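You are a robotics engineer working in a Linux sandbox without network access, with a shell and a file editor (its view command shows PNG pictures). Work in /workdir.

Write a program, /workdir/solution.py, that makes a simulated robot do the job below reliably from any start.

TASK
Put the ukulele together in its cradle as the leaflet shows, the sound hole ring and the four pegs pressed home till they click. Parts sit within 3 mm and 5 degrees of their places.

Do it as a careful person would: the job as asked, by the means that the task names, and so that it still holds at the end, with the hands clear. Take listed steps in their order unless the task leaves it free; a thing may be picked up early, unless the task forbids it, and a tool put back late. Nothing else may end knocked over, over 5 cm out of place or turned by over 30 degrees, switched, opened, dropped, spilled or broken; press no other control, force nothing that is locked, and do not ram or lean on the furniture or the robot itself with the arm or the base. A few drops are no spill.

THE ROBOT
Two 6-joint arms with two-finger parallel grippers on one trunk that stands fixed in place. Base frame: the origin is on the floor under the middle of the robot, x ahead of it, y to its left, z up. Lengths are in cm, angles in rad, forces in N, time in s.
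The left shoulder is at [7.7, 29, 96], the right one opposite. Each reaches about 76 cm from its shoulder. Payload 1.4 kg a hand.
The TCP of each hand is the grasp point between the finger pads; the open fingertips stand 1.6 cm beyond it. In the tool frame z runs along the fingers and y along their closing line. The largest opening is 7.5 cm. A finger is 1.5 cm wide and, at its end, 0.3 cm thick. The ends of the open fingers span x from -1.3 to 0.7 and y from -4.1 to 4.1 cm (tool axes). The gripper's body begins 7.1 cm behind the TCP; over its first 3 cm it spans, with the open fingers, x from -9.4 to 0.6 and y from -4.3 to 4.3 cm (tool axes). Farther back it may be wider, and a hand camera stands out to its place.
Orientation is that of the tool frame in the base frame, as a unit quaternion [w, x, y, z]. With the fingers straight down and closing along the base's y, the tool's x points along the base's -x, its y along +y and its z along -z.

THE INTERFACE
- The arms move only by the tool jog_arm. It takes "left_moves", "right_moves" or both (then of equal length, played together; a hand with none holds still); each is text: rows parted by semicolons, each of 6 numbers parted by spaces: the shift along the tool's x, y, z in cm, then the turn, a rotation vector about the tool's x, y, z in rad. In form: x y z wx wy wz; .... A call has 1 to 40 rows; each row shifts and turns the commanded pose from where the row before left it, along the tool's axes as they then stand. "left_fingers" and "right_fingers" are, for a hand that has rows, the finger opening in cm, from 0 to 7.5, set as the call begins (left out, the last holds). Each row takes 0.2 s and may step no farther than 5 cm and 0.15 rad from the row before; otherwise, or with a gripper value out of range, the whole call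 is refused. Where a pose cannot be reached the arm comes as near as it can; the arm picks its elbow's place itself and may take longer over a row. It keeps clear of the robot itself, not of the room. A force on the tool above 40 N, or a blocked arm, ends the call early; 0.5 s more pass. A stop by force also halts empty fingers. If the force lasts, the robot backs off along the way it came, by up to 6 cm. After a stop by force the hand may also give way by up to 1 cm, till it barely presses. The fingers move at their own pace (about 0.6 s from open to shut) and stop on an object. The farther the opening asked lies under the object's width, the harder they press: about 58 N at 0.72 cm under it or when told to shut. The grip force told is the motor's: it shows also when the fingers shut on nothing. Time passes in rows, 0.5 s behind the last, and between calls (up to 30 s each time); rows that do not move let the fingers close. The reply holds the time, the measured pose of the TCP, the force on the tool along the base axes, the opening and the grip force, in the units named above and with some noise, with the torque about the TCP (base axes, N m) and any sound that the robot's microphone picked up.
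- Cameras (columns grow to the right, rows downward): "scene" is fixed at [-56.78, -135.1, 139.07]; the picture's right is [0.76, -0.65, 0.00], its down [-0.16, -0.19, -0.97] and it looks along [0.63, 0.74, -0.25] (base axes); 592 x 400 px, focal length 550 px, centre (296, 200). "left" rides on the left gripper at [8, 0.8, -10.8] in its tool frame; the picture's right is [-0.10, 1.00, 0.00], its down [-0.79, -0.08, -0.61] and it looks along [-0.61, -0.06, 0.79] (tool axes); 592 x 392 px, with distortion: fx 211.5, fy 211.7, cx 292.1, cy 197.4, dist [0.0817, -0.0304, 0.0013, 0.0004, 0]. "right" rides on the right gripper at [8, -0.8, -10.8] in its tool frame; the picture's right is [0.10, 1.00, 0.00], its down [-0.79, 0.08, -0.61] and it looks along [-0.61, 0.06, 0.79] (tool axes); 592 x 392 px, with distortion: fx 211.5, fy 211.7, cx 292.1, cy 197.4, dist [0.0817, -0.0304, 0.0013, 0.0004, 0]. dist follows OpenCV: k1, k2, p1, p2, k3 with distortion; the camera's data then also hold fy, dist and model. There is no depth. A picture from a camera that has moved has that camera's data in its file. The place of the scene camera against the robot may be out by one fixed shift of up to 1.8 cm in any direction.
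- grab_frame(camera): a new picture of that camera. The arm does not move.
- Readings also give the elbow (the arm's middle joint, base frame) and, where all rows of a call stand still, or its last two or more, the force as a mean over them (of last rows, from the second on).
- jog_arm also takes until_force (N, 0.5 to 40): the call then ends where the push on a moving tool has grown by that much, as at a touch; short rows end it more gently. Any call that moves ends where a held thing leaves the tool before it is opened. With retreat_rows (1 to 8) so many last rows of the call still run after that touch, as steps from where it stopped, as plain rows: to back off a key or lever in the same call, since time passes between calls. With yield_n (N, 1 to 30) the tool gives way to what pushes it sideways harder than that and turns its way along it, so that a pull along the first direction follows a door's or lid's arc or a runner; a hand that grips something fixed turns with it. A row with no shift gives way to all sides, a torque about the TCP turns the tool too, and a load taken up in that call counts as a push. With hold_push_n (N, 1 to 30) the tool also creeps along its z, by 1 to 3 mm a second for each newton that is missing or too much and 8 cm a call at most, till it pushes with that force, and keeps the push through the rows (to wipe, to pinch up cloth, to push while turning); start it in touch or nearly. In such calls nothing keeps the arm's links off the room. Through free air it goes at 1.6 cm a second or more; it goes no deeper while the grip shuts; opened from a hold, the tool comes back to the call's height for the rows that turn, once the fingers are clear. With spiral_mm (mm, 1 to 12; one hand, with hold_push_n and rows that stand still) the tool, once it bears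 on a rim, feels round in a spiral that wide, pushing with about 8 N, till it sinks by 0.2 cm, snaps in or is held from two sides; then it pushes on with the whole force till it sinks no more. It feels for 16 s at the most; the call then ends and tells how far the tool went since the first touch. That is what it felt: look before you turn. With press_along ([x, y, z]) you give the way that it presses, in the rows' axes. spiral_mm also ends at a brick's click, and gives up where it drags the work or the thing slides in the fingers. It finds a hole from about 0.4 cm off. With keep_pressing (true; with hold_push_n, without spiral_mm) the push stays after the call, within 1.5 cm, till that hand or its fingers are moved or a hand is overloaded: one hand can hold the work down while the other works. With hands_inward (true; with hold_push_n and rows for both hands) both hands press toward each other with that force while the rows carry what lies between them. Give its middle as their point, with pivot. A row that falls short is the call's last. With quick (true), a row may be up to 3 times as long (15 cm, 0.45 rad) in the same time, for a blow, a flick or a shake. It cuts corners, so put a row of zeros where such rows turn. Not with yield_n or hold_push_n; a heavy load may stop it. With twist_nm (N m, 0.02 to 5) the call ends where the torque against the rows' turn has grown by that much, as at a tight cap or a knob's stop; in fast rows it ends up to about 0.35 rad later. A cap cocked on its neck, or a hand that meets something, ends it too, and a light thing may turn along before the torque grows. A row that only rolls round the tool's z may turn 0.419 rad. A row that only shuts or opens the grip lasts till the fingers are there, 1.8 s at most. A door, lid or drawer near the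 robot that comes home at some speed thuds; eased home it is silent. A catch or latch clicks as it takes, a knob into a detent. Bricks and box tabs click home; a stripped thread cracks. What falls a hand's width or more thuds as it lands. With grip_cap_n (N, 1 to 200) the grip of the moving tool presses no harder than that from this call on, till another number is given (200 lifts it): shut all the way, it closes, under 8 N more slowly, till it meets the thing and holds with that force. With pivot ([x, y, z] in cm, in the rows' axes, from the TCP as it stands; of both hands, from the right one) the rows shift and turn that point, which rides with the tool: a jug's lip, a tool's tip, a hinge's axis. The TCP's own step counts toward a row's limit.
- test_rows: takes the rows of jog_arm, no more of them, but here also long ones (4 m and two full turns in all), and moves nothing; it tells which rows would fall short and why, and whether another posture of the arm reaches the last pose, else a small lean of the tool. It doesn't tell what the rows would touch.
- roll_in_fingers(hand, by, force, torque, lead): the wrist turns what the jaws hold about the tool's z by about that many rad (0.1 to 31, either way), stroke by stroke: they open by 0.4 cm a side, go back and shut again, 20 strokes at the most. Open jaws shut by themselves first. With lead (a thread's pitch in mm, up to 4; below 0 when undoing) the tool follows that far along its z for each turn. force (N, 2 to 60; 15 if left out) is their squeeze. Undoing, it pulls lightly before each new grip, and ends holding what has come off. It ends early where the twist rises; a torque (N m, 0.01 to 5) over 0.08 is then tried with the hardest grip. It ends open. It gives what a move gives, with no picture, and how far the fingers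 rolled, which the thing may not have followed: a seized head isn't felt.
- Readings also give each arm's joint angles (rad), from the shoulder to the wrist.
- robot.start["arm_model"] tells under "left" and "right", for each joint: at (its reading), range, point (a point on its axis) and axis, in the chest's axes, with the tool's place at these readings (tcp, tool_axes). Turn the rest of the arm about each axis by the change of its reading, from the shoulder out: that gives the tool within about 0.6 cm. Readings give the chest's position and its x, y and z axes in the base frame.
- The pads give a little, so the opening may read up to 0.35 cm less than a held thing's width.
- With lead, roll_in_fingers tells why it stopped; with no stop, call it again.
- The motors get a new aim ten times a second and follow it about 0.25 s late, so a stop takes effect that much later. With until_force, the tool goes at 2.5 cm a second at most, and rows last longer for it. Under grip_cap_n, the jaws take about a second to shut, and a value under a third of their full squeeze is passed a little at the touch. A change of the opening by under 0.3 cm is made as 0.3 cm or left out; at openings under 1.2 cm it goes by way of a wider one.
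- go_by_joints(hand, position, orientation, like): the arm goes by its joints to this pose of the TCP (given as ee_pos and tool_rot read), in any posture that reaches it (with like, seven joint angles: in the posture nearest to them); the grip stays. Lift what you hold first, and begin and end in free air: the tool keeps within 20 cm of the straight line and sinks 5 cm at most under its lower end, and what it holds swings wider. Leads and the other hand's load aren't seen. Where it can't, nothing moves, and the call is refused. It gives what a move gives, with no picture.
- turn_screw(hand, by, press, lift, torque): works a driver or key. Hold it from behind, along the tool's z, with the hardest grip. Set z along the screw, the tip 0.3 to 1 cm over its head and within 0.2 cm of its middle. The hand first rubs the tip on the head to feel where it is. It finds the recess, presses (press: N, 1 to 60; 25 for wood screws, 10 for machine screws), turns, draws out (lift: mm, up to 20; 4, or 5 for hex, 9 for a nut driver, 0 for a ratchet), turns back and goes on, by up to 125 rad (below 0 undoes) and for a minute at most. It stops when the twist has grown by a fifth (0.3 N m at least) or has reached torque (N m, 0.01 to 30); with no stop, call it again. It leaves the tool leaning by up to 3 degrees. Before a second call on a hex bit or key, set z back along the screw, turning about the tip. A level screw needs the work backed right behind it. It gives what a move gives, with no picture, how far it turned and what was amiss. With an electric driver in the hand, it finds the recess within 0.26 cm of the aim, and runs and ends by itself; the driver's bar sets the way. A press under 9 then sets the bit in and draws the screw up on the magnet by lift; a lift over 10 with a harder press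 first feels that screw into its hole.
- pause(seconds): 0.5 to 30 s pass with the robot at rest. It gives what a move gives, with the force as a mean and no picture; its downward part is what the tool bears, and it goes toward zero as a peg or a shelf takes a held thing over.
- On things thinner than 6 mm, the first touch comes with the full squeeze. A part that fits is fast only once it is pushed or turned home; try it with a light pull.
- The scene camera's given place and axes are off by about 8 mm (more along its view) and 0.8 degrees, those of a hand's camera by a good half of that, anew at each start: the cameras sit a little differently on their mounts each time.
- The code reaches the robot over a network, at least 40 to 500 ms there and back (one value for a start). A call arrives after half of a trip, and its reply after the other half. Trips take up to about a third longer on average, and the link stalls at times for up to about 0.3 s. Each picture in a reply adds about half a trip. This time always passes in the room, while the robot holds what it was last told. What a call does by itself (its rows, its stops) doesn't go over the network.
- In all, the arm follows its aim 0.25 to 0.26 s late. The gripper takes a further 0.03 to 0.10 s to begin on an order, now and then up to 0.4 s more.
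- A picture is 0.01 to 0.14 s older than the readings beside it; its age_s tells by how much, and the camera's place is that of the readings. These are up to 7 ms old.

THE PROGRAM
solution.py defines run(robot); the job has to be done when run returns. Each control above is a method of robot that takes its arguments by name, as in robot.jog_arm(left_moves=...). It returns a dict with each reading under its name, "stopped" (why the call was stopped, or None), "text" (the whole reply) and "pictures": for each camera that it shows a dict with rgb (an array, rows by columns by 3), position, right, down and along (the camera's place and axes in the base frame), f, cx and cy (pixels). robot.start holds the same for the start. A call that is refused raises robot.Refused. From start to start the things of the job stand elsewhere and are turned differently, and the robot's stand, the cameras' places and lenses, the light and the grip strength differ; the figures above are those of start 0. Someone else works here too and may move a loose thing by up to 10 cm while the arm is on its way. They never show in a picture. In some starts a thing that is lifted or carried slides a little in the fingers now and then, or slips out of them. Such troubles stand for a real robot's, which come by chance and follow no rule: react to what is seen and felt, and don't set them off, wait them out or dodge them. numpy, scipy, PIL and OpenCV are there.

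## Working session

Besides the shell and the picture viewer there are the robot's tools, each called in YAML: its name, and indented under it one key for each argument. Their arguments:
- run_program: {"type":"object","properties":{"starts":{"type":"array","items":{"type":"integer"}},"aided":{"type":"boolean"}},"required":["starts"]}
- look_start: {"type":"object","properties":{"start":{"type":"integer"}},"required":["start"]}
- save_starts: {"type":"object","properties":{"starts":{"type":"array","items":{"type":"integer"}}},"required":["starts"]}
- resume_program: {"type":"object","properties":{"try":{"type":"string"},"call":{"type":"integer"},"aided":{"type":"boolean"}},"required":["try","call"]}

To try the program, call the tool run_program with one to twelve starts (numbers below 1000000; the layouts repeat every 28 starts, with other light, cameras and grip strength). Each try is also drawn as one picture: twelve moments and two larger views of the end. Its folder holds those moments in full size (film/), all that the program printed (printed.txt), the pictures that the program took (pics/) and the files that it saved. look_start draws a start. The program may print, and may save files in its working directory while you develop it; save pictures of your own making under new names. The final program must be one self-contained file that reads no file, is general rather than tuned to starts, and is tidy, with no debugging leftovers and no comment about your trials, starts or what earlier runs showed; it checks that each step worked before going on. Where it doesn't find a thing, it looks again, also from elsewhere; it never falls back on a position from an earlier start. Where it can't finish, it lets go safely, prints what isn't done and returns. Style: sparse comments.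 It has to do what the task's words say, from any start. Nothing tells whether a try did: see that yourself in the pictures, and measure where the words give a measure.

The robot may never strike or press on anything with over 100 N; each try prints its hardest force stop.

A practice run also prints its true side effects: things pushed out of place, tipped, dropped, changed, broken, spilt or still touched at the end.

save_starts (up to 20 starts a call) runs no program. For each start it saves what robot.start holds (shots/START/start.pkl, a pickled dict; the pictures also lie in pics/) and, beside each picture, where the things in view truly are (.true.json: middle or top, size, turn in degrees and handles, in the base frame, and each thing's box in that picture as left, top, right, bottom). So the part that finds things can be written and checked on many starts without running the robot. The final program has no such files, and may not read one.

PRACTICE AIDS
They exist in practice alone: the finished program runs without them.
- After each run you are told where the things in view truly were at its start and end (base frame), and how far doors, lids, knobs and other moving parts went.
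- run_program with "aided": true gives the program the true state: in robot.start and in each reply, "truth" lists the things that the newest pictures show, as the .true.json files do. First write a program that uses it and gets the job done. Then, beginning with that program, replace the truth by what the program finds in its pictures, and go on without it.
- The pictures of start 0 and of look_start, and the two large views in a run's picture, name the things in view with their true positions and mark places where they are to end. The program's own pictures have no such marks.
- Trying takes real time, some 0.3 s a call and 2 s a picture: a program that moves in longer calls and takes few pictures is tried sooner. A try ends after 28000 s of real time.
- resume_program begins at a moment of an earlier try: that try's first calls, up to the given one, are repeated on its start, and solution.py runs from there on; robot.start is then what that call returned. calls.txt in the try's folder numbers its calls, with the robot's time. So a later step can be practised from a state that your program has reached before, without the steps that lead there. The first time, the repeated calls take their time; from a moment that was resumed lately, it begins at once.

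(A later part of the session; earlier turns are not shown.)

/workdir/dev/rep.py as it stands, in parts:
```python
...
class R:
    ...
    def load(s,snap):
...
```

```bash
cd /workdir/dev; cat layouts.py | head -30; python - <<'E'
import json,glob,numpy as np
for s in range(28):
    T={}
    for f in glob.glob('/workdir/shots/%d/pics/*.true.json'%s):
        d=json.load(open(f)); d=d['things'] if isinstance(d,dict) else d
        for t in d: T[t['name']]=t
    if s==0: print(list(T)); print(T[[k for k in T if 'saddle' in k][0]] if any('saddle' in k for k in T) else '')
    b=[t for n,t in T.items() if n.endswith('body')][0]; o=np.array(b['centre'])*(1,1,0)+(0,0,74.9)
    row=[]
    for k in ('saddle','nut','ring','bridge','neck','fretboard'):
        t=[t for n,t in T.items() if n.endswith(k)]
        row.append('%s %s y%d t%d'%(k[:3],np.round(np.array(t[0]['centre'])-o,1).tolist(),t[0]['yaw'],t[0]['tilt']) if t else k[:3]+' ?')
    print(s,o[:2],' | '.join(row).replace(', ',','))
E
```

```text
import glob,json,numpy as np
def layouts():
    L={}
    for f in glob.glob('/workdir/shots/*/pics/*.true.json'):
        s=int(f.split('/')[3])%28
        for t in json.load(open(f))['things']: L.setdefault(s,{}).setdefault(t['name'],t)
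    for s,T in L.items(): T['off']=np.array(T['ukulele fretboard']['centre'])-(-18,12,1.1) if 'ukulele fretboard' in T else np.array(T['ukulele work board']['centre'])-(-6.5,-14,2)
    return L
if __name__=='__main__':
    for s,T in sorted(layouts().items()):
        o=T['off']; print('%2d (%3d,%3d)'%(s,round(o[0]-58),round(o[1]-13)),*['%s %s'%(n.split()[-1][:2],'(%5.1f,%5.1f,%4.1f) %4d %2d|'%(*(T[n]['centre']-o),T[n]['yaw'],T[n]['tilt']) if n in T else ' '*26+'|') for n in('ukulele neck','ukulele bridge','sound hole ring','bridge saddle')], T.get('ukulele kit leaflet',{}).get('yaw',''))
['ukulele neck', 'ukulele fretboard', 'ebony string nut', 'ukulele bridge', 'sound hole ring', 'friction peg', 'ukulele work board', 'ukulele body']

0 [63. 13.] sad ? | nut [-3.5,20.5,1.3] y-90 t0 | rin [-10.5,18.2,0.5] y-17 t0 | bri [-18.4,-2.8,0.5] y-71 t0 | nec [-22.9,-34.1,0.8] y-84 t3 | fre [-18.0,12.0,1.1] y-90 t0Traceback (most recent call last):
  File "<stdin>", line 8, in <module>
IndexError: list index out of range
```

```bash
cd /workdir/dev; python layouts.py
```

```text
 0 (  5,  0) ne (-22.9,-34.1, 0.8)  -84  3| br (-18.4, -2.8, 0.5)  -71  0| ri (-10.5, 18.2, 0.5)  -17  0| sa                           | 
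 1 (  0,  0) ne (-16.5,-32.2, 2.3)  -90  0| br (-20.9,-11.7, 0.5)  152  0| ri ( -2.0, 26.3, 0.5)  -36 25| sa (  4.0, 16.3, 0.5)   18  0| 
 2 (  0,  0) ne (-16.5,-32.2, 2.3)  -90  0| br ( -7.4,-21.7, 0.5)  -41  0| ri ( -9.9, 26.8, 0.3) -110 20| sa                           | 
 3 (  0, -5) ne (-16.5,-32.2, 2.3)  -90  0| br (-10.0,-32.5, 0.5) -168  0| ri ( -3.4, 27.3, 0.2) -153 16| sa                           | 
 4 (  0,  5) ne (-16.5,-32.2, 2.3)  -90  0| br (-17.6, -9.7, 0.5)  -95  0| ri ( -0.2, 25.5, 0.5)  -87  0| sa ( 12.4, 23.8,-0.4)  -60  0| 
 5 (  0, 10) ne (-16.5,-32.2, 2.3)  -90  0| br (-15.8, -9.4, 0.5) -176  0| ri (  0.0, 25.6, 0.5)   84  0| sa (  9.0, 17.4, 0.5)   57  0| 
 6 (  0, -5) ne (-16.5,-32.2, 2.3)  -90  0| br ( -6.2,-27.5, 0.5)  150  0| ri (-14.7, -3.4, 0.5)   98  0| sa                           | 
 7 (  5,  5) ne (-16.5,-32.2, 2.3)  -90  0| br ( -3.5,-18.4, 0.5)   11  0| ri ( -3.6, 25.9, 0.5) -155  0| sa                           | 
 8 (  0,  5) ne (-16.5,-32.2, 2.3)  -90  0| br (-23.2, -1.3, 0.3)  -93 13| ri ( -6.5, 26.7, 0.3)   55 21| sa                           | 
 9 (  0, 10) ne (-16.5,-32.2, 2.3)  -90  0| br (-22.9, -8.1, 0.4)  125 14| ri (-11.0, 20.5, 0.5)  -90  0| sa (  0.6, 24.5, 0.5)  146  0| 
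10 (  5,  0) ne (-16.5,-32.2, 2.3)  -90  0| br (-19.1, -7.7, 0.5)   67  0| ri (-10.2, 23.9, 0.5)    7  0| sa (  4.0, 20.5, 1.3)  -90  0| 
11 (  5,  5) ne (-21.1,-16.1, 0.8)   76  3| br ( -6.1,-29.9, 0.5)  -45  0| ri (-11.0, 20.5, 0.5)  -90  0| sa ( -1.1, 17.8, 0.5)   61  0| 
12 (  0,-10) ne (-16.5,-32.2, 2.3)  -90  0| br ( -5.4,-20.1, 0.5)  -99  0| ri (-11.0, 20.5, 0.5)  -90  0| sa (  5.0, 23.3, 0.5)  -54  0| 
13 (-10, 10) ne ( -7.4,-30.2, 1.3)  -27  5| br (-21.3, -4.5, 0.5)   11  0| ri (-10.3, 18.2, 0.5)   74  0| sa (  1.8, 18.2, 0.5)   61  0| -83.0
14 ( 10,  5) ne (-16.5,-32.2, 2.3)  -90  0| br (-24.0, -5.5,-0.4)  177  0| ri (-11.0, 20.5, 0.5)  -90  0| sa (  5.1, 24.5, 0.5)   59  0| 
15 (  0,  0) ne (-20.1,-50.9, 0.9) -109  7| br ( -3.9,-30.2, 0.5) -108  0| ri ( -8.1, 25.8, 0.5)  173  0| sa (  7.7, 23.2, 0.5)  -65  0| 
16 (  0,-10) ne ( -5.1,-22.8, 1.3) -152  5| br (-12.5, 11.2, 0.5)   16  0| ri ( -2.2, 25.7, 0.5)  178  0| sa (  9.4, 23.5, 0.5)   93  0| 
17 (  0, 10) ne (-21.2,-26.6, 1.3)   87  5| br (-12.6,-15.8, 0.5) -101  0| ri (-11.0, 20.5, 0.5)  -90  0| sa                           | 
18 (  5, -5) ne (-16.5,-32.2, 2.3)  -90  0| br (-23.4,  4.2, 0.1) -178 27| ri (-11.0, 26.5, 0.4) -165 23| sa                           | 
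19 ( -5,  5) ne ( -5.4,-22.9, 1.3) -168  5| br (-14.1, -9.1, 0.5)  175  0| ri ( -4.9, 25.8, 0.5)  162  0| sa ( 13.6,  7.7,-0.4)  -15  0| 
20 (  0,  0) ne (-16.5,-32.2, 2.3)  -90  0| br ( -5.9,-23.6, 0.5)  -17  0| ri (-11.0, 25.8, 0.5)   18  0| sa                           | 
21 (  0,  5) ne (-16.5,-32.2, 2.3)  -90  0| br ( -9.3,-18.6, 0.5)   37  0| ri ( -2.6, 26.5, 0.4)  -60 22| sa (  2.5, 18.3, 0.5)  -70  0| 
22 ( 10,  0) ne (-23.0,-30.0, 0.8)  -84  3| br (-11.7, -0.4, 0.5) -166  0| ri ( -8.6, 27.0, 0.2)   52 18| sa (  8.8, 21.3, 0.5)   21  0| 
23 (  0,-10) ne (-16.7,-42.2, 1.4)  -90  7| br (-14.8, -1.8, 0.5)  -89  0| ri (-11.0, 20.5, 0.5)  -90  0| sa                           | 
24 (  0,  0) ne (-16.5,-32.2, 2.3)  -90  0| br ( -6.0,-26.0, 0.5)   39  0| ri (-11.0, 20.5, 0.5)  -90  0| sa ( -1.3, 22.4, 0.5)  -85  0| 
25 (  0,  0) ne (-16.5,-32.2, 2.3)  -90  0| br (-22.0,-12.5, 0.5) -166  0| ri (  0.8, 26.2, 0.5)  -22 27| sa (  7.0, 23.3, 0.5) -136  0| 
26 (  0,  0) ne (-16.5,-32.2, 2.3)  -90  0| br ( -9.0,-25.6, 0.5)  165  0| ri (  0.2, 26.3, 0.5)  -48 25| sa ( 11.1, 14.2,-0.4)    1  0| 
27 (  0,  0) ne (-16.5,-32.2, 2.3)  -90  0| br ( -6.0,-21.2, 0.5)  159  0| ri (-10.3, 27.2, 0.2)  129 17| sa                           | 
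```

```bash
cd /workdir/dev; awk '/^CHECKPOINT 8/{f=1} f' ../runs/037_start2/log.txt | sed 's/  */ /g; s/\[ /[/g; s/, /,/g' | cut -c1-220 | head -40; tail -30 ../runs/037_start2/printed.txt; ls ../runs/037_start2 | tr '\n' ' ' | cut -c1-1500
```

```text
CHECKPOINT 8 done 5 call 1245 pics 88 t 2117
find saddle 0.92 [-7.20 -22.36 0.12]
travel left (np.int64(4),0,3) [-9.28 -21.87 7.68]
look left 0.75 0 [0.22 0.39 0.62 -0.88 0.31 -0.19] body 0.79 125 neck 0.73 170
 snap 95
find saddle 0.10 None
travel left (np.int64(4),3,0) [3.52 20.32 9.11]
look left 0.72 0 [-0.42 -0.35 -0.34 0.67 -0.25 -0.23] body 0.54 130
 snap 96
find saddle 0.50 [15.09 16.92 -0.35]
travel left (np.int64(4),0,0) [12.16 16.11 7.48]
look left 0.71 0 [-0.01 0.11 -0.06 -0.10 -0.07 -0.45] body 0.65 53
 snap 97
find saddle 0.77 [15.14 16.94 -0.34]
ROUTE saddle 1.15 left lean/tilt [-45.00 0.00] [0.66 0.00 2.16] [15.14 16.94 -0.34] True
travel left (np.int64(4),0,0) [11.93 20.16 5.17]
look left 0.91 0 [-0.07 0.04 -0.17 -0.24 -0.17 0.47] body 0.92 78 saddle 0.84 24
 snap 98
look left 0.94 0 [0.07 -0.00 -0.08 -0.26 -0.08 0.03] body 0.97 79 saddle 0.65 19
 refit saddle 0.84 1.94 1.00
 snap 99
 adv 1.51 0 [0.05 -0.01 0.04] [14.84 17.64 1.54] [-0.12 0.04 -0.09] T[52.4,-13.6,78.7] y-92.0 t0
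 adv 1.23 0.45 [0.29 -0.10 0.27] [15.22 17.41 1.58] [-0.35 -0.38 0.41] T[52.4,-13.6,78.7] y-92.0 t0
 adv 0.85 0.45 [0.12 -0.08 0.14] [15.24 17.24 1.17] [-0.12 -0.26 0.29] T[52.4,-13.6,78.7] y-92.0 t0
 adv 0.53 0.45 [0.26 -0.09 0.24] [15.54 17.06 1.05] [-0.25 -0.16 0.11] T[52.4,-13.6,78.7] y-92.0 t0
 adv -0.16 0.45 [-0.28 0.18 -0.32] [15.33 16.98 -0.00] [0.05 0.09 -0.13] T[52.4,-13.6,78.7] y-92.0 t0
gripped saddle 0.30 0.00 [-0.24 0.27 0.60 -0.38 -1.78 1.02]
TROUBLE fill the saddle was missed
calls.txt ck1.pkl ck2.pkl ck3.pkl ck4.pkl ck5.pkl ck6.pkl ck7.pkl ck8.pkl dumps.pkl film film.png log.txt o001.jpg o002.jpg o003.jpg o004.jpg o005.jpg o006.jpg o007.jpg o008.jpg o009.jpg o010.jpg o011.jpg o012.jpg o013.jpg o014.jpg o015.jpg o016.jpg o017.jpg o018.jpg o019.jpg o020.jpg o021.jpg o022.jpg o023.jpg o024.jpg o025.jpg o026.jpg o027.jpg o028.jpg o029.jpg o030.jpg o031.jpg o032.jpg o033.jpg o034.jpg o035.jpg o036.jpg o037.jpg o038.jpg o039.jpg o040.jpg o041.jpg o042.jpg o043.jpg o044.jpg o045.jpg o046.jpg o047.jpg o048.jpg o049.jpg o050.jpg o051.jpg o052.jpg o053.jpg o054.jpg o055.jpg o056.jpg o057.jpg o058.jpg o059.jpg o060.jpg o061.jpg o062.jpg o063.jpg o064.jpg o065.jpg o066.jpg o067.jpg o068.jpg o069.jpg o070.jpg o071.jpg o072.jpg o073.jpg o074.jpg o075.jpg o076.jpg o077.jpg o078.jpg o079.jpg o080.jpg o081.jpg o082.jpg o083.jpg o084.jpg o085.jpg o086.jpg o087.jpg o088.jpg o089.jpg o090.jpg o091.jpg o092.jpg o093.jpg o094.jpg o095.jpg o096.jpg o097.jpg o098.jpg o099.jpg pics printed.txt solution.py 
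```

View /workdir/runs/037_start2/o099.jpg

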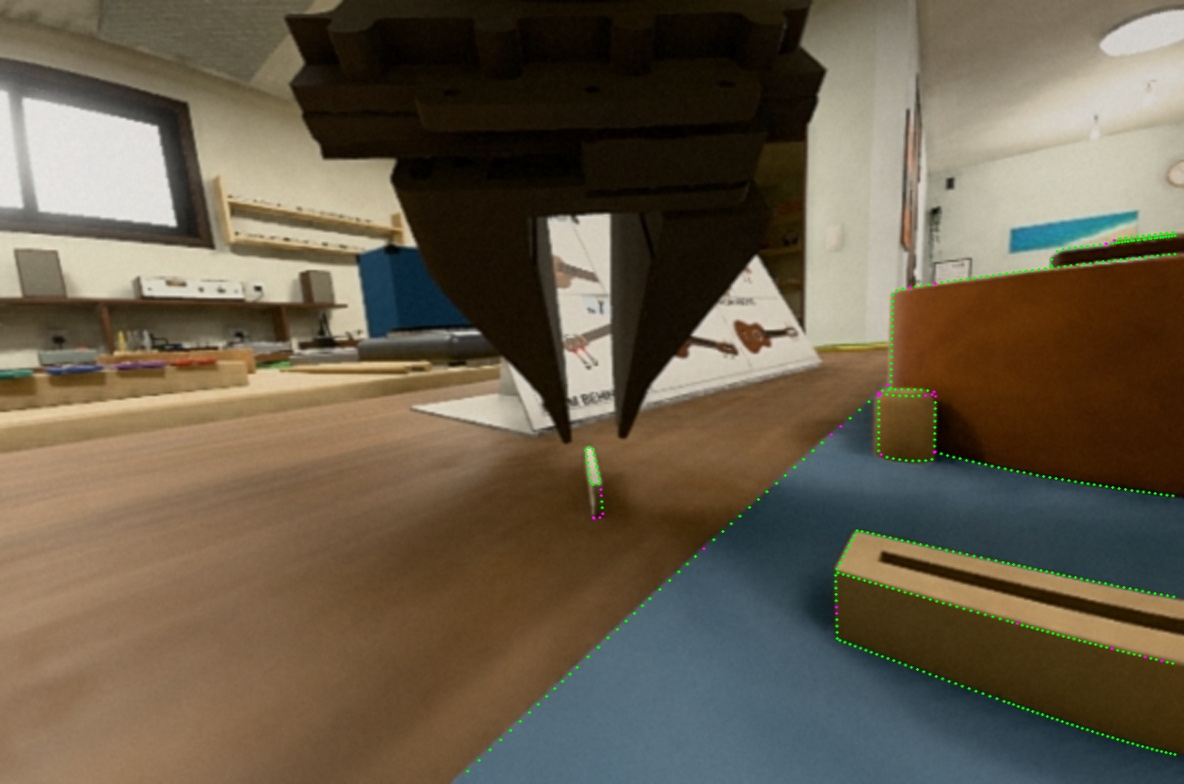

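```bash
cd /workdir/dev; python - <<'E'
import pickle
D=pickle.load(open('../runs/037_start2/dumps.pkl','rb'))
for d in D[-5:]:
    print(d['snap'],[ (t['name'],t['centre'],t['yaw'],t['tilt']) for t in d['truth'] if 'saddle' in t['name'] or 'body' in t['name']], d['parts'][9][0][:3,3].round(2), d['parts'][9][0][:3,:3].round(2).tolist(), d['table'][:2,3].round(1))
E
tail -5 ../runs/037_start2/calls.txt | cut -c1-250
```

```text
95 [('bridge saddle', [69.3, 28.8, 74.5], -138.0, 0), ('ukulele body', [53.3, 12.5, 78.0], -92.0, 0)] [ 21.62 -30.84  -0.75] [[0.75, -0.0, -0.66], [-0.66, 0.0, -0.75], [0.0, 1.0, -0.0]] [4.7 0.7]
96 [('bridge saddle', [69.3, 28.8, 74.5], -138.0, 0), ('ukulele body', [53.3, 12.5, 78.0], -92.0, 0)] [ 8.2  -9.4  -0.75] [[-1.0, -0.0, 0.0], [0.0, -0.0, 1.0], [0.0, 1.0, 0.0]] [4.7 0.7]
97 [('bridge saddle', [69.3, 28.8, 74.5], -138.0, 0), ('ukulele body', [53.3, 12.5, 78.0], -92.0, 0)] [15.46 16.22 -0.74] [[-0.7, -0.0, 0.71], [0.71, -0.0, 0.7], [-0.0, 1.0, 0.0]] [4.7 0.7]
98 [('bridge saddle', [69.3, 28.8, 74.5], -138.0, 0), ('ukulele body', [53.3, 12.5, 78.0], -92.0, 0)] [15.13 16.94 -0.89] [[-0.71, -0.7, 0.01], [0.7, -0.71, 0.0], [0.0, 0.01, 1.0]] [4.7 0.7]
99 [('bridge saddle', [69.3, 28.8, 74.5], -138.0, 0), ('ukulele body', [53.3, 12.5, 78.0], -92.0, 0)] [15.32 17.05 -0.89] [[-0.7, -0.71, 0.0], [0.71, -0.7, 0.0], [0.0, 0.01, 1.0]] [4.7 0.7]
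1267 1747.2 s jog_arm
1268 1748.4 s jog_arm
1269 1749.5 s jog_arm
1270 1750.9 s jog_arm
1271 1752.2 s jog_arm
```

```bash
cd /workdir/runs; ls 037_start2/film; grep -h "gripped saddle\|gripped nut" 03*/log.txt | cut -c1-90 | sort | uniq | head -40
```

```text
00_0s.png
01_88s.png
02_128s.png
03_204s.png
04_293s.png
05_451s.png
06_617s.png
07_890s.png
08_1039s.png
09_1279s.png
10_1495s.png
11_1752s.png
gripped nut 0.51 0.00 [ 0.01  0.02 -0.25 -0.04  0.17  0.56]
gripped nut 0.51 0.00 [-0.08 -0.24 -0.09  0.60 -0.02 -0.10]
gripped nut 0.51 0.00 [-0.27  0.66  0.02 -1.74 -0.23  1.04]
gripped nut 0.51 0.00 [-0.37  0.13 -0.01 -0.37 -1.06 -0.00]
gripped nut 0.51 0.32 [-0.01 -0.15  0.07  0.05 -0.20 -0.50]
gripped nut 0.51 0.35 [ 0.07 -0.00  0.00 -0.12  0.23  0.06]
gripped nut 0.51 0.35 [-0.05 -0.05  0.05  0.20 -0.22  0.06]
gripped nut 0.51 0.36 [-0.01 -0.06 -0.00  0.18 -0.06  0.00]
gripped nut 0.51 0.36 [-0.12  0.10  0.05 -0.06 -0.38  0.10]
gripped nut 0.51 0.37 [ 0.01 -0.01  0.00  0.01 -0.22 -0.29]
gripped nut 0.51 0.37 [ 0.06 -0.08  0.00  0.23  0.11  0.49]
gripped nut 0.51 0.37 [-0.13 -0.06 -0.32  0.08 -0.16  0.07]
gripped nut 0.51 0.37 [-0.16  0.19 -0.10 -0.19 -0.32  0.36]
gripped nut 0.51 0.38 [ 0.02  0.03 -0.04 -0.04 -0.15  0.17]
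gripped nut 0.51 0.38 [ 0.04 -0.01  0.09 -0.17  0.04 -0.15]
gripped nut 0.51 0.38 [ 0.06 -0.01 -0.00 -0.11  0.22 -0.13]
gripped nut 0.51 0.38 [-0.00 -0.04 -0.05  0.04 -0.02  0.15]
gripped nut 0.51 0.38 [-0.04  0.04 -0.06 -0.16  0.04 -0.33]
gripped nut 0.51 0.38 [-0.06  0.15 -0.00 -0.24 -0.09 -0.02]
gripped nut 0.51 0.38 [-0.07  0.08  0.04 -0.20 -0.17 -0.14]
gripped nut 0.51 0.38 [-0.07 -0.04  0.02  0.15 -0.05  0.03]
gripped nut 0.51 0.38 [-0.09  0.02 -0.09  0.06 -0.18  0.25]
gripped nut 0.51 0.38 [-0.09  0.03 -0.00 -0.21 -0.34 -0.15]
gripped nut 0.51 0.38 [-0.13  0.05  0.09 -0.12 -0.40 -0.02]
gripped nut 0.51 0.38 [-0.18  0.01 -0.38 -0.04 -0.24 -0.03]
gripped nut 0.51 0.38 [-0.25  0.32 -0.27 -0.67 -0.44 -0.35]
gripped nut 0.51 0.39 [ 0.01  0.03  0.02 -0.00  0.05  0.10]
gripped nut 0.51 0.39 [ 0.06  0.02  0.07 -0.00  0.17  0.01]
gripped nut 0.51 0.39 [-0.03  0.01  0.01 -0.37  0.50 -0.26]
gripped nut 0.51 0.39 [-0.13  0.05 -0.18 -0.09 -0.29  0.02]
gripped nut 0.51 0.40 [0.03 0.07 0.20 0.36 0.01 0.04]
gripped nut 0.51 0.41 [ 0.03 -0.11 -0.02  0.21  0.20 -0.03]
gripped nut 0.51 0.41 [ 0.07 -0.03 -0.06  0.18  0.15 -0.10]
gripped nut 0.51 0.41 [-0.17  0.03  0.11 -0.03 -0.59  0.06]
gripped nut 3.60 0.00 [-0.01  0.23 -0.29 -0.41  0.15  0.31]
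gripped nut 3.60 0.00 [-0.08  0.02  0.12 -0.22  0.19 -0.22]
gripped nut 3.60 0.00 [-0.14 -0.12 -0.07  0.10  0.04  0.12]
gripped nut 3.60 3.46 [-0.04  0.10  0.12 -0.03  0.02 -0.47]
gripped nut 3.60 3.49 [-0.09  0.07 -0.00 -0.05 -0.35 -0.10]
gripped nut 3.60 3.51 [ 0.09  0.03 -0.22  0.24  0.21  0.01]
```

View /workdir/runs/037_start2/film.png

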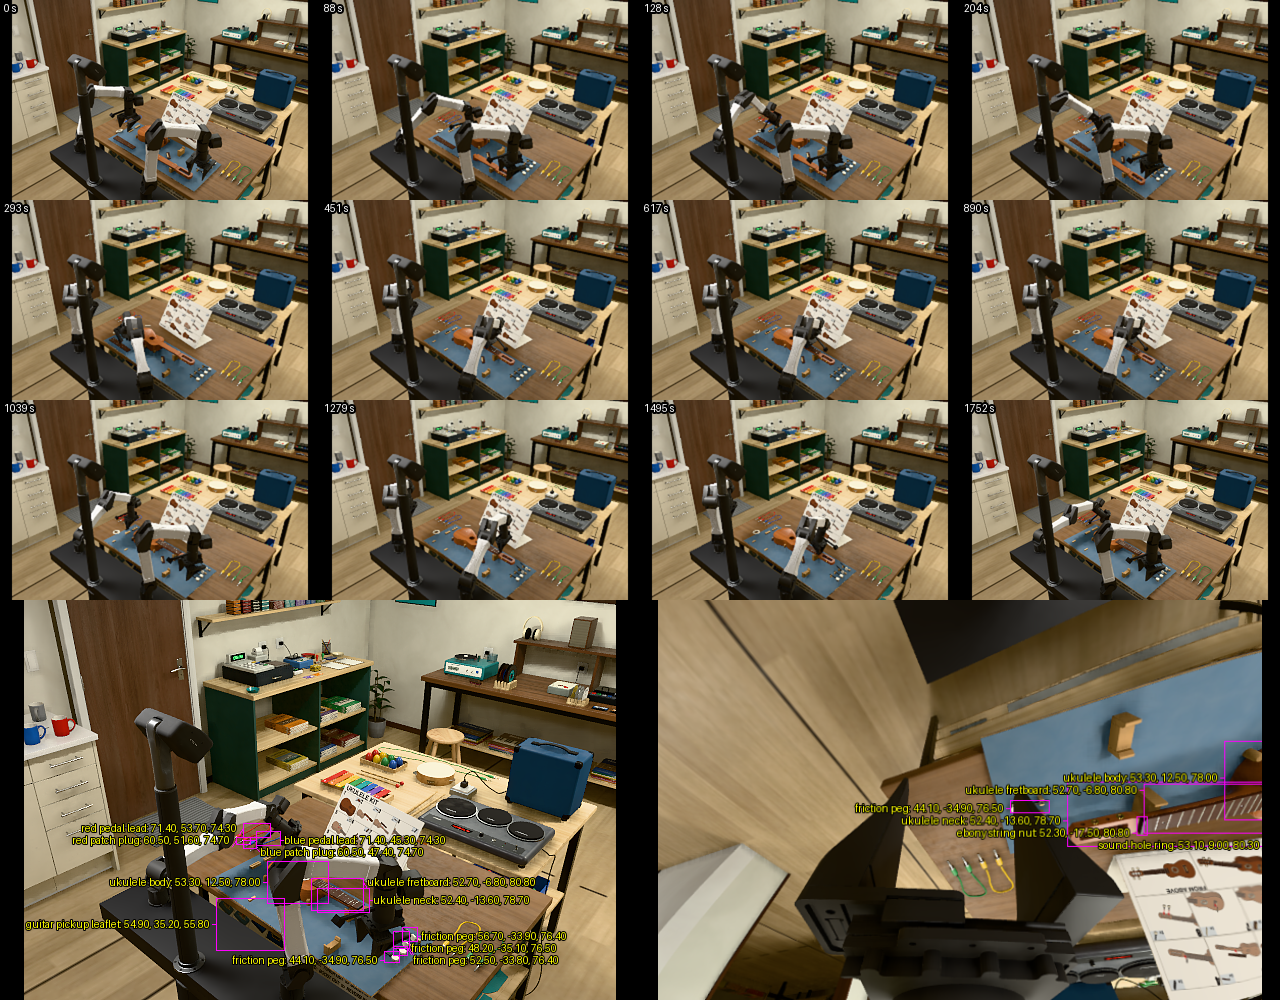

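```bash
cd /workdir/dev; for s in 2 5; do awk '/^CHECKPOINT 4/{f=1} /^CHECKPOINT 5/{f=0} f' ../runs/037_start$s/log.txt | sed 's/  */ /g; s/\[ /[/g; s/, /,/g' | grep -v "^ snap\|^travel" | cut -c1-175 | head -$((s==2?62:36)); echo; done
```

```text
CHECKPOINT 4 done 1 call 149 pics 23 t 346
ROUTE fretboard 1.00 right lean/tilt [-37.50 0.00] [0.00 -8.03 1.70] [-17.99 11.92 1.10] True
look right 0.77 0 [0.55 -0.28 0.15 -0.09 1.39 0.15] body 0.64 152 fretboard 0.19 544 nut 1.00 18
 refit fretboard 0.64 1.21 1.00
look right 0.58 0 [0.13 0.05 -0.03 -0.04 -0.14 -0.20] body 0.40 123 fretboard 0.56 666 ring 0.68 31 nut 0.83 21
 refit fretboard 0.56 1.15 1.00
 refit ring 0.68 -0.05 0.92
 adv 1.50 0 [0.00 -0.03 -0.03] [-17.97 11.19 2.73] [0.07 -0.03 -0.18] T[52.0,-13.7,78.7] y-92.0 t0
 adv 1.05 0.45 [-0.02 -0.00 -0.00] [-18.00 11.50 2.40] [-0.02 0.02 0.18] T[52.0,-13.7,78.7] y-92.0 t0
 adv 0.65 0.45 [-0.03 -0.04 -0.03] [-18.01 11.71 2.06] [0.21 0.18 0.03] T[52.0,-13.7,78.7] y-92.0 t0
 adv 0.15 0.45 [-0.11 -0.04 -0.03] [-18.09 12.01 1.66] [-0.21 -0.16 0.04] T[52.0,-13.7,78.7] y-92.0 t0
 adv -0.03 0.15 [0.06 0.04 0.03] [-17.92 12.19 1.58] [0.05 -0.10 0.02] T[52.0,-13.7,78.7] y-92.0 t0
gripped fretboard 4.04 3.97 [0.29 0.04 0.24 0.02 0.17 -0.08]
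look right 0.60 0 [0.19 0.13 0.09 -0.03 0.15 -0.08] body 0.37 114 fretboard 0.57 750 ring 0.71 34 nut 0.94 22
 held [-0.03 0.00 0.12 0.01 0.41 0.17] [-18.22 11.63 3.21] [-1.09 -1.13] T[35.7,25.1,78.0] y-93.0 t1 T[52.0,-13.7,78.7] y-92.0 t0
 refit fretboard 0.57 1.18 1.00
look right 0.67 0 [-0.58 -0.18 -0.11 0.44 -0.87 0.09] body 0.62 60 neck 0.71 162 fretboard 0.53 719 bridge 0.76 45
 held [-0.02 -0.02 -0.09 -0.39 0.18 0.08] [-5.22 -18.88 8.38] [0.33 0.83] T[47.0,-6.2,83.3] y-93.0 t1 T[52.0,-13.7,78.7] y-92.0 t0
 refit fretboard 0.53 1.15 1.00
look right 0.72 0 [0.07 0.07 0.07 0.16 -0.11 0.47] body 0.66 48 neck 0.62 23 fretboard 0.49 716 bridge 0.86 176
 held [0.00 0.01 0.02 0.12 -0.03 -0.04] [0.10 -19.20 6.79] [-0.32 0.64] T[52.3,-6.7,81.8] y-93.0 t1 T[52.0,-13.7,78.7] y-92.0 t0
 refit fretboard 0.49 1.11 1.00
 adv 1.26 0 [0.02 0.00 -0.00] [0.06 -21.55 6.56] [0.12 0.03 0.08] T[52.2,-7.4,81.9] y-92.0 t1 T[52.0,-13.7,78.7] y-92.0 t0
 adv 1.03 0.20 [0.04 0.08 0.00] [0.08 -21.47 6.32] [-0.26 -0.14 -0.54] T[52.3,-7.3,81.7] y-91.0 t1 T[52.0,-13.7,78.7] y-92.0 t0
 adv 0.87 0.20 [0.09 0.03 -0.00] [0.13 -21.53 6.17] [0.24 0.04 0.41] T[52.3,-7.4,81.5] y-92.0 t1 T[52.0,-13.7,78.7] y-92.0 t0
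 adv 0.80 0.20 [0.11 0.01 -0.00] [0.15 -21.54 6.09] [0.09 0.07 -0.41] T[52.3,-7.4,81.4] y-92.0 t1 T[52.0,-13.7,78.7] y-92.0 t0
 adv 0.63 0.40 [0.02 0.07 0.00] [0.06 -21.48 5.92] [-0.02 -0.15 0.17] T[52.3,-7.3,81.3] y-92.0 t1 T[52.0,-13.7,78.7] y-92.0 t0
 adv 0.55 0.20 [0.02 0.06 0.00] [0.06 -21.49 5.84] [-0.04 -0.14 -0.22] T[52.3,-7.3,81.2] y-92.0 t1 T[52.0,-13.7,78.6] y-92.0 t1
 adv 0.51 0.40 [0.07 0.13 0.00] [0.11 -21.42 5.81] [0.16 -0.36 -0.01] T[52.3,-7.3,81.2] y-92.0 t1 T[52.0,-13.7,78.5] y-92.0 t1
 adv 0.47 0.60 [0.06 0.13 0.00] [0.10 -21.42 5.76] [0.09 -0.40 -0.37] T[52.3,-7.3,81.2] y-92.0 t1 T[52.0,-13.7,78.5] y-92.0 t1
 adv 0.45 0.20 [0.02 0.12 0.00] [0.06 -21.43 5.75] [0.04 -0.37 -0.10] T[52.3,-7.3,81.2] y-92.0 t1 T[52.0,-13.7,78.5] y-92.0 t1
 adv 0.44 0.40 [0.02 0.10 0.00] [0.06 -21.46 5.73] [0.06 -0.29 -0.09] T[52.3,-7.3,81.2] y-92.0 t1 T[52.0,-13.7,78.5] y-92.0 t1
 adv 0.43 0.60 [0.03 0.08 0.00] [0.07 -21.47 5.72] [0.06 -0.34 -0.06] T[52.3,-7.3,81.2] y-92.0 t1 T[52.0,-13.7,78.5] y-92.0 t1
 adv 0.42 0.80 [0.07 0.04 0.00] [0.10 -21.51 5.71] [0.19 -0.21 -0.10] T[52.3,-7.4,81.2] y-92.0 t1 T[52.0,-13.7,78.5] y-92.0 t1
 adv 0.79 0 [0.07 -0.00 -0.00] [0.10 -21.51 5.71] [0.19 -0.21 -0.10] T[52.3,-7.4,81.2] y-92.0 t1 T[52.0,-13.7,78.5] y-92.0 t1
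 adv 0.77 0.13 [0.05 -0.00 0.00] [0.08 -21.50 5.74] [0.18 -0.24 0.29] T[52.3,-7.4,81.2] y-92.0 t1 T[52.0,-13.7,78.5] y-92.0 t1
 adv 0.83 0.26 [0.13 -0.00 -0.00] [0.17 -21.55 5.76] [0.34 0.00 0.01] T[52.4,-7.4,81.2] y-92.0 t1 T[52.0,-13.6,78.5] y-92.0 t1
 adv 0.82 0.39 [0.16 -0.00 -0.00] [0.20 -21.55 5.80] [0.22 0.21 0.10] T[52.4,-7.4,81.2] y-92.0 t1 T[52.0,-13.6,78.5] y-93.0 t0
 adv 0.77 0.52 [0.13 -0.00 0.00] [0.17 -21.49 5.81] [0.09 0.22 -0.18] T[52.4,-7.4,81.2] y-92.0 t1 T[52.0,-13.6,78.5] y-92.0 t1
 adv 0.65 0.65 [0.08 -0.00 0.00] [0.12 -21.37 5.78] [0.04 -0.06 -0.18] T[52.4,-7.2,81.2] y-92.0 t1 T[52.0,-13.6,78.5] y-92.0 t1
 adv 0.60 0.13 [0.05 -0.00 0.00] [0.09 -21.33 5.79] [0.12 -0.01 0.27] T[52.3,-7.2,81.2] y-92.0 t1 T[52.0,-13.6,78.5] y-92.0 t1
 adv 0.50 0.26 [0.02 -0.00 0.00] [0.06 -21.22 5.79] [0.08 0.02 0.08] T[52.3,-7.1,81.2] y-92.0 t1 T[52.0,-13.6,78.5] y-92.0 t1
 adv 0.27 0.13 [-0.03 0.00 0.00] [0.01 -20.99 5.77] [0.05 0.18 -0.07] T[52.3,-6.9,81.2] y-92.0 t1 T[52.0,-13.6,78.5] y-92.0 t1
 adv 0.18 0.13 [-0.03 0.00 -0.00] [0.01 -20.90 5.75] [0.06 0.26 -0.07] T[52.3,-6.8,81.2] y-92.0 t1 T[52.0,-13.6,78.6] y-92.0 t1
 adv 0.13 0.26 [-0.04 0.00 0.00] [0.00 -20.85 5.73] [0.09 0.30 -0.05] T[52.3,-6.7,81.1] y-92.0 t1 T[52.1,-13.6,78.6] y-92.0 t1
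 adv 0.07 0.13 [-0.01 0.00 0.00] [0.03 -20.80 5.73] [0.08 0.21 -0.10] T[52.3,-6.7,81.2] y-92.0 t1 T[52.1,-13.6,78.6] y-92.0 t1
 adv 0.06 0.26 [0.01 -0.00 -0.00] [0.05 -20.78 5.74] [0.13 0.22 -0.09] T[52.3,-6.7,81.2] y-92.0 t1 T[52.1,-13.6,78.6] y-92.0 t1
 adv 0.02 0.39 [0.01 -0.00 0.00] [0.05 -20.74 5.77] [-0.12 0.23 0.17] T[52.3,-6.6,81.2] y-92.0 t1 T[52.1,-13.6,78.6] y-92.0 t1
wipe 0 0.12 0.17 [0.01 0.36 0.00] T[52.3,-6.6,81.2] y-92.0 t1 T[52.1,-13.6,78.6] y-92.0 t1
 adv 0.74 0 [0.08 -0.00 0.00] [0.05 -20.74 5.77] [-0.12 0.23 0.17] T[52.3,-6.6,81.2] y-92.0 t1 T[52.1,-13.6,78.6] y-92.0 t1
 adv 0.75 0.13 [0.08 -0.00 0.00] [0.05 -20.74 5.80] [0.16 0.07 -0.04] T[52.3,-6.6,81.2] y-92.0 t1 T[52.1,-13.6,78.6] y-92.0 t1
 adv 0.76 0.26 [0.05 -0.00 -0.00] [0.02 -20.72 5.76] [0.16 -0.07 -0.37] T[52.3,-6.6,81.1] y-92.0 t1 T[52.1,-13.6,78.6] y-92.0 t1
 adv 0.78 0.39 [0.09 -0.00 0.00] [0.06 -20.70 5.79] [0.23 -0.10 -0.43] T[52.3,-6.6,81.2] y-92.0 t1 T[52.1,-13.6,78.6] y-92.0 t1
 adv 0.77 0.52 [0.01 -0.00 0.00] [-0.03 -20.71 5.82] [-0.01 -0.16 -0.25] T[52.3,-6.6,81.2] y-92.0 t1 T[52.1,-13.6,78.6] y-92.0 t0
 adv 0.71 0.65 [0.04 -0.00 0.00] [0.01 -20.77 5.87] [0.10 -0.19 -0.07] T[52.3,-6.6,81.2] y-92.0 t1 T[52.1,-13.6,78.7] y-92.0 t0
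 adv 0.68 0.78 [0.07 -0.00 0.00] [0.04 -20.80 5.86] [0.09 -0.18 -0.31] T[52.3,-6.7,81.2] y-92.0 t1 T[52.1,-13.6,78.7] y-92.0 t0
 adv 0.67 0.91 [0.07 -0.00 0.00] [0.03 -20.81 5.86] [0.15 -0.20 -0.23] T[52.3,-6.7,81.2] y-92.0 t1 T[52.1,-13.6,78.7] y-92.0 t0
 adv 0.64 1.04 [0.08 -0.00 0.00] [0.05 -20.84 5.84] [0.19 -0.23 -0.32] T[52.3,-6.7,81.2] y-92.0 t1 T[52.1,-13.6,78.7] y-92.0 t0
 adv 0.65 0 [-0.00 -0.00 0.00] [0.05 -20.84 5.84] [0.19 -0.23 -0.32] T[52.3,-6.7,81.2] y-92.0 t1 T[52.1,-13.6,78.7] y-92.0 t0
 adv 0.55 0.20 [-0.03 -0.01 -0.00] [0.02 -20.85 5.75] [0.10 -0.19 -0.25] T[52.3,-6.7,81.2] y-92.0 t1 T[52.1,-13.6,78.7] y-92.0 t0
 adv 0.55 0.40 [-0.03 0.02 0.00] [0.02 -20.82 5.75] [-0.20 -0.14 0.06] T[52.3,-6.7,81.2] y-92.0 t1 T[52.1,-13.6,78.7] y-92.0 t1
wipe 1 0.12 0.15 [-0.02 0.29 0.00] T[52.3,-6.7,81.2] y-92.0 t1 T[52.1,-13.6,78.7] y-92.0 t1

CHECKPOINT 4 done 1 call 190 pics 37 t 420
ROUTE fretboard 0.78 left lean/tilt [22.50 0.00] [0.00 -4.88 1.76] [-18.05 11.91 1.10] True
look left 0.87 0 [-0.08 -0.29 0.02 0.61 -0.03 0.12] body 0.96 103 fretboard 0.91 560 ring 0.85 121
look left 0.89 0 [0.01 -0.03 -0.02 -0.01 0.07 -0.02] body 1.00 81 fretboard 0.92 639 ring 0.91 96
 adv 1.52 0 [0.02 0.01 -0.00] [-18.00 14.50 2.89] [-0.03 0.03 0.01] T[52.8,-3.7,78.7] y-91.0 t0
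 adv 1.26 0.45 [0.07 0.10 -0.04] [-17.95 14.48 2.61] [0.38 -0.31 0.28] T[52.8,-3.7,78.7] y-91.0 t0
 adv 0.67 0.45 [-0.04 -0.01 0.00] [-18.06 14.15 2.11] [-0.03 0.03 -0.08] T[52.8,-3.7,78.7] y-91.0 t0
 adv 0.19 0.45 [-0.13 -0.04 0.02] [-18.14 13.93 1.68] [-0.18 0.06 -0.04] T[52.8,-3.7,78.7] y-91.0 t0
 adv -0.03 0.19 [-0.17 -0.05 0.02] [-18.19 13.84 1.48] [-0.39 0.18 -0.13] T[52.8,-3.7,78.7] y-91.0 t0
gripped fretboard 4.15 4.12 [-0.04 -0.10 -0.06 0.09 -0.08 -0.07]
look left 0.81 0 [-0.01 0.05 -0.01 -0.18 0.18 -0.05] body 0.92 113 fretboard 0.91 624 ring 0.91 65
 held [0.05 -0.00 0.05 -0.16 -0.66 -0.35] [-17.87 11.86 4.00] [0.62 -0.35] T[35.9,35.0,78.8] y-92.0 t1 T[52.8,-3.7,78.7] y-91.0 t0
look left 0.76 0 [-0.27 0.15 0.07 -0.76 -0.72 -0.05] body 0.54 24 neck 0.65 178 fretboard 0.89 606 bridge 1.00 91
 held [-0.00 -0.00 0.02 0.13 0.14 -0.01] [-5.59 -19.24 7.89] [-0.84 1.03] T[47.3,3.5,82.9] y-92.0 t1 T[52.8,-3.7,78.7] y-91.0 t0
look left 0.88 0 [-0.09 0.05 0.16 -0.22 -0.02 -0.04] body 0.00 0 neck 0.00 0 fretboard 0.90 589 bridge 1.00 119
 held [-0.00 -0.00 -0.00 -0.02 -0.10 0.05] [0.08 -19.38 6.71] [0.10 -0.13] T[53.0,3.2,81.8] y-91.0 t1 T[52.8,-3.7,78.7] y-91.0 t0
 adv 1.29 0 [0.05 0.06 0.00] [0.08 -21.51 6.59] [-0.01 -0.14 -0.14] T[53.0,2.8,82.0] y-91.0 t1 T[52.8,-3.7,78.7] y-91.0 t0
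 adv 1.15 0.20 [0.13 0.01 0.00] [0.17 -21.56 6.45] [0.24 0.04 -0.03] T[53.1,2.7,81.9] y-91.0 t1 T[52.8,-3.7,78.7] y-91.0 t0
 adv 0.69 0.20 [-0.18 0.08 0.00] [-0.14 -21.50 5.99] [-0.47 -0.17 0.02] T[52.8,2.8,81.4] y-91.0 t1 T[52.8,-3.7,78.7] y-91.0 t0
 adv 0.67 0.20 [0.05 0.02 0.00] [0.09 -21.55 5.97] [0.06 -0.03 0.13] T[53.0,2.7,81.4] y-91.0 t1 T[52.8,-3.7,78.7] y-91.0 t0
 adv 0.56 0.40 [0.10 -0.10 0.00] [0.13 -21.67 5.86] [0.16 0.44 -0.07] T[53.0,2.6,81.3] y-91.0 t1 T[52.8,-3.7,78.7] y-91.0 t0
 adv 0.51 0.20 [0.05 -0.09 0.00] [0.08 -21.66 5.81] [0.12 0.41 0.19] T[53.0,2.6,81.3] y-91.0 t1 T[52.8,-3.7,78.7] y-91.0 t0
 adv 0.46 0.40 [-0.04 -0.10 0.00] [-0.01 -21.67 5.76] [-0.06 0.13 0.10] T[52.9,2.7,81.2] y-91.0 t1 T[52.8,-3.7,78.6] y-91.0 t0
 adv 0.48 0.60 [-0.01 -0.15 0.00] [0.03 -21.72 5.78] [0.00 0.28 0.15] T[53.0,2.6,81.3] y-91.0 t1 T[52.8,-3.7,78.7] y-91.0 t0
 adv 0.48 0.80 [0.01 -0.12 0.00] [0.05 -21.69 5.78] [0.06 0.19 0.16] T[53.0,2.6,81.3] y-91.0 t1 T[52.8,-3.7,78.7] y-91.0 t0
 adv 0.95 0 [0.01 0.00 0.00] [0.05 -21.69 5.78] [0.06 0.19 0.16] T[53.0,2.6,81.3] y-91.0 t1 T[52.8,-3.7,78.7] y-91.0 t0
 adv 0.89 0.13 [0.06 0.00 0.00] [0.10 -21.63 5.81] [0.08 0.31 0.05] T[53.0,2.6,81.3] y-91.0 t1 T[52.8,-3.7,78.7] y-91.0 t0
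 adv 0.87 0.26 [0.07 0.00 0.00] [0.11 -21.61 5.83] [0.11 0.30 0.04] T[53.0,2.6,81.3] y-91.0 t1 T[52.8,-3.7,78.7] y-91.0 t0
 adv 0.84 0.39 [0.07 0.00 0.00] [0.10 -21.58 5.86] [0.56 0.44 0.20] T[53.0,2.7,81.3] y-91.0 t1 T[52.8,-3.7,78.7] y-91.0 t0
 adv 0.50 0.52 [-0.14 -0.00 0.00] [-0.10 -21.25 5.81] [-0.18 -0.23 0.15] T[52.8,3.0,81.3] y-91.0 t1 T[52.8,-3.7,78.7] y-91.0 t0
 adv 0.51 0.13 [-0.12 -0.00 0.00] [-0.08 -21.25 5.81] [-0.17 -0.12 0.12] T[52.9,3.0,81.3] y-91.0 t1 T[52.8,-3.7,78.7] y-91.0 t0
 adv 0.23 0.26 [0.01 0.00 0.00] [0.04 -20.97 5.72] [-0.14 0.02 -0.15] T[53.0,3.3,81.2] y-91.0 t0 T[52.8,-3.7,78.7] y-91.0 t0
 adv 0.20 0.13 [-0.01 -0.00 0.00] [0.03 -20.94 5.77] [-0.21 0.02 -0.15] T[53.0,3.3,81.2] y-91.0 t0 T[52.8,-3.7,78.7] y-91.0 t0
 adv 0.19 0.26 [0.07 0.00 -0.00] [0.10 -20.93 5.75] [0.23 0.04 0.02] T[53.0,3.3,81.2] y-91.0 t1 T[52.8,-3.7,78.7] y-91.0 t0
 adv 0.17 0.39 [0.02 0.00 0.00] [0.05 -20.91 5.77] [0.09 0.11 -0.06] T[53.0,3.3,81.2] y-91.0 t1 T[52.8,-3.7,78.7] y-91.0 t0
 adv 0.14 0.52 [-0.02 -0.00 0.00] [0.01 -20.88 5.78] [0.13 -0.01 0.27] T[53.0,3.3,81.2] y-91.0 t1 T[52.8,-3.6,78.7] y-91.0 t0
```

```bash
cd /workdir/dev; awk '/^CHECKPOINT 1 /{f=1} /^CHECKPOINT 2/{f=0} f' ../runs/037_start11/log.txt | sed 's/  */ /g; s/\[ /[/g; s/, /,/g' | grep -v "^ snap\|^ adv\|^ press" | cut -c1-175 | head -40; cat ed.py; cat rep.py | head -40
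```

```text
CHECKPOINT 1 done 0 call 19 pics 7 t 104
ROUTE neck 5.98 right lean/tilt [7.50 0.00] [0.00 -4.19 0.37] [-20.97 -16.12 0.85] [-9.00 -13.96 4.43]
travel left (np.int64(4),0,0) [-41.43 23.96 24.00]
travel right (np.int64(4),0,0) [-23.23 -24.81 8.91]
look right 0.82 0 [0.26 -0.35 -0.22 0.58 0.45 0.10] neck 0.81 148 bridge 0.99 146
look right 0.85 0 [0.08 0.00 0.07 0.02 0.26 -0.23] neck 0.79 142 bridge 0.99 164
gripped neck 4.20 4.12 [-0.13 0.00 -0.06 0.11 0.02 -0.23]
look right 0.86 0 [-0.02 -0.03 0.02 0.00 -0.05 0.11] neck 0.62 151 bridge 0.99 161
 held [0.02 -0.03 0.58 2.86 -0.57 -0.16] [-21.35 -16.29 2.70] [-1.56 4.46] T[41.6,1.7,77.8] y76.0 t3 T[41.6,1.7,77.8] y76.0 t3
 refit neck 0.62 1.14 0.74
travel right (np.int64(4),6,3) [-9.01 -18.25 6.07]
look right 0.79 0 [-0.24 -0.10 -0.02 1.59 -1.21 0.48] body 0.72 112 neck 0.82 153 bridge 0.83 16
 held [-0.03 -0.05 0.29 4.03 -0.19 0.59] [-9.02 -28.18 2.91] [-0.96 8.07] T[53.9,-10.2,78.1] y-90.0 t7 T[53.9,-10.2,78.1] y-90.0 t7
TROUBLE bring_near a pose is out of reach of the right arm
TROUBLE bring_near a pose is out of reach of the right arm
HAUL left -9.59 4.69 [4.00 20.50 0.25] 45.00
HAUL right -10.90 5.20 [1.50 -27.00 2.60] 40.00
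travel right (np.int64(4),3,0) [-41.43 -59.83 24.13]
travel left (np.int64(4),0,3) [1.25 20.50 3.85]
look left 0.85 0 [-0.04 0.06 -0.09 0.51 -0.28 -0.09] body 0.89 52 nut 0.63 41 saddle 0.91 43
 refit nut 0.63 0.81 0.87
gripped board 1.60 1.48 [0.05 0.04 0.03 -0.02 -0.02 -0.29]
travel right (np.int64(4),0,3) [-0.93 -27.00 6.43]
look right 0.87 0 [-0.05 0.09 -0.12 -0.42 0.72 -0.33] body 0.84 135 neck 0.92 267 bridge 0.88 33 peg 0.73 8 peg 0.93 44 peg 0.92 71
gripped board 2.09 2.00 [-0.17 0.10 -0.11 -0.26 -0.07 0.03]
look left 0.80 0 [0.04 0.08 -0.13 -0.05 0.08 -0.07] body 0.69 106 nut 0.70 42 saddle 1.00 47
 refit nut 0.79 0.67 0.87
HAULED [11.44 0.35] 0.41 [-52.41 -18.44 -74.73] T[51.6,17.8,78.0] y-91.0 t0 T[42.3,-10.0,76.2] y-90.0 t5
look right 0.92 0 [-0.08 -0.17 -0.12 -0.38 -0.27 -0.20] body 0.86 141 neck 0.94 225 bridge 0.95 45 peg 0.95 19 peg 0.92 64 peg 0.99 64
HAULED [11.44 0.35] 0.41 [-51.03 -18.27 -75.00] T[51.6,17.8,78.0] y-91.0 t0 T[42.3,-10.0,76.2] y-90.0 t5
def sub(f,a,b,n=1):
    s=open('/workdir/dev/src/'+f).read(); assert s.count(a)>=1,(f,a); open('/workdir/dev/src/'+f,'w').write(s.replace(a,b) if n==0 else s.replace(a,b,n))
def between(f,a,b,new):
    s=open('/workdir/dev/src/'+f).read(); i=s.index(a); j=s.index(b,i) if b else len(s); open('/workdir/dev/src/'+f,'w').write(s[:i]+new+s[j:])
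"""offline replay of one picture of a run"""
import pickle,glob,json,os,sys,numpy as np,cv2,build,viz
from PIL import Image
S=build.module()
class R:
    def __init__(s,run):
        s.d='/workdir/runs/'+run; s.D=pickle.load(open(s.d+'/dumps.pkl','rb'))
        s.pics=sorted([f for f in glob.glob(s.d+'/pics/*.png') if not os.path.basename(f).startswith('000')],key=lambda f:int(os.path.basename(f).split('_')[0]))
    def index(s,snap): return max(i for i,d in enumerate(s.D) if d['snap']==snap)
    def load(s,snap):
        i=s.index(snap); d=s.D[i]; f=s.pics[i]; p=json.load(open(f[:-4]+'.json')); p=dict(p.get('camera',p)) if isinstance(p.get('camera'),dict) else p
        p['rgb']=np.array(Image.open(f).convert('RGB'))
        if 'cx' not in p: print(p.keys())
        v=S.View(p,d['T'],d['mount']); v.cov=d['cov']; v.opening=d['opening']
        job=S.Job.__new__(S.Job); S.Arm.__init__=lambda a,r,n:vars(a).update(name=n,held=None,opening=d['opening'],mismatches=0); S.Job.__init__(job,None)
        job.table.T=d['table']; arm=job.arms[d['arm']=='right']
        for q,(T,cov,found,riding,flat,seat) in zip(job.parts+[job.body],d['parts']):
            q.T,q.cov,q.found,q.riding,q.flat=T,cov,found,riding,flat
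            if seat is not None:
                q.seat=job.seats[seat]; q.seat.part=q
                if seat: q.seat.carrier.riders.append(q)
            if riding and norm3(q)<15 and (arm.held is None): arm.held=q
        job.picture=lambda a:v; arm.learn=lambda *a:None; S.Arm.T=property(lambda a:v.T)
        S.snap=lambda *a:None
        return job,arm,v,d
def norm3(q): return np.linalg.norm(q.T[:3,3])
```

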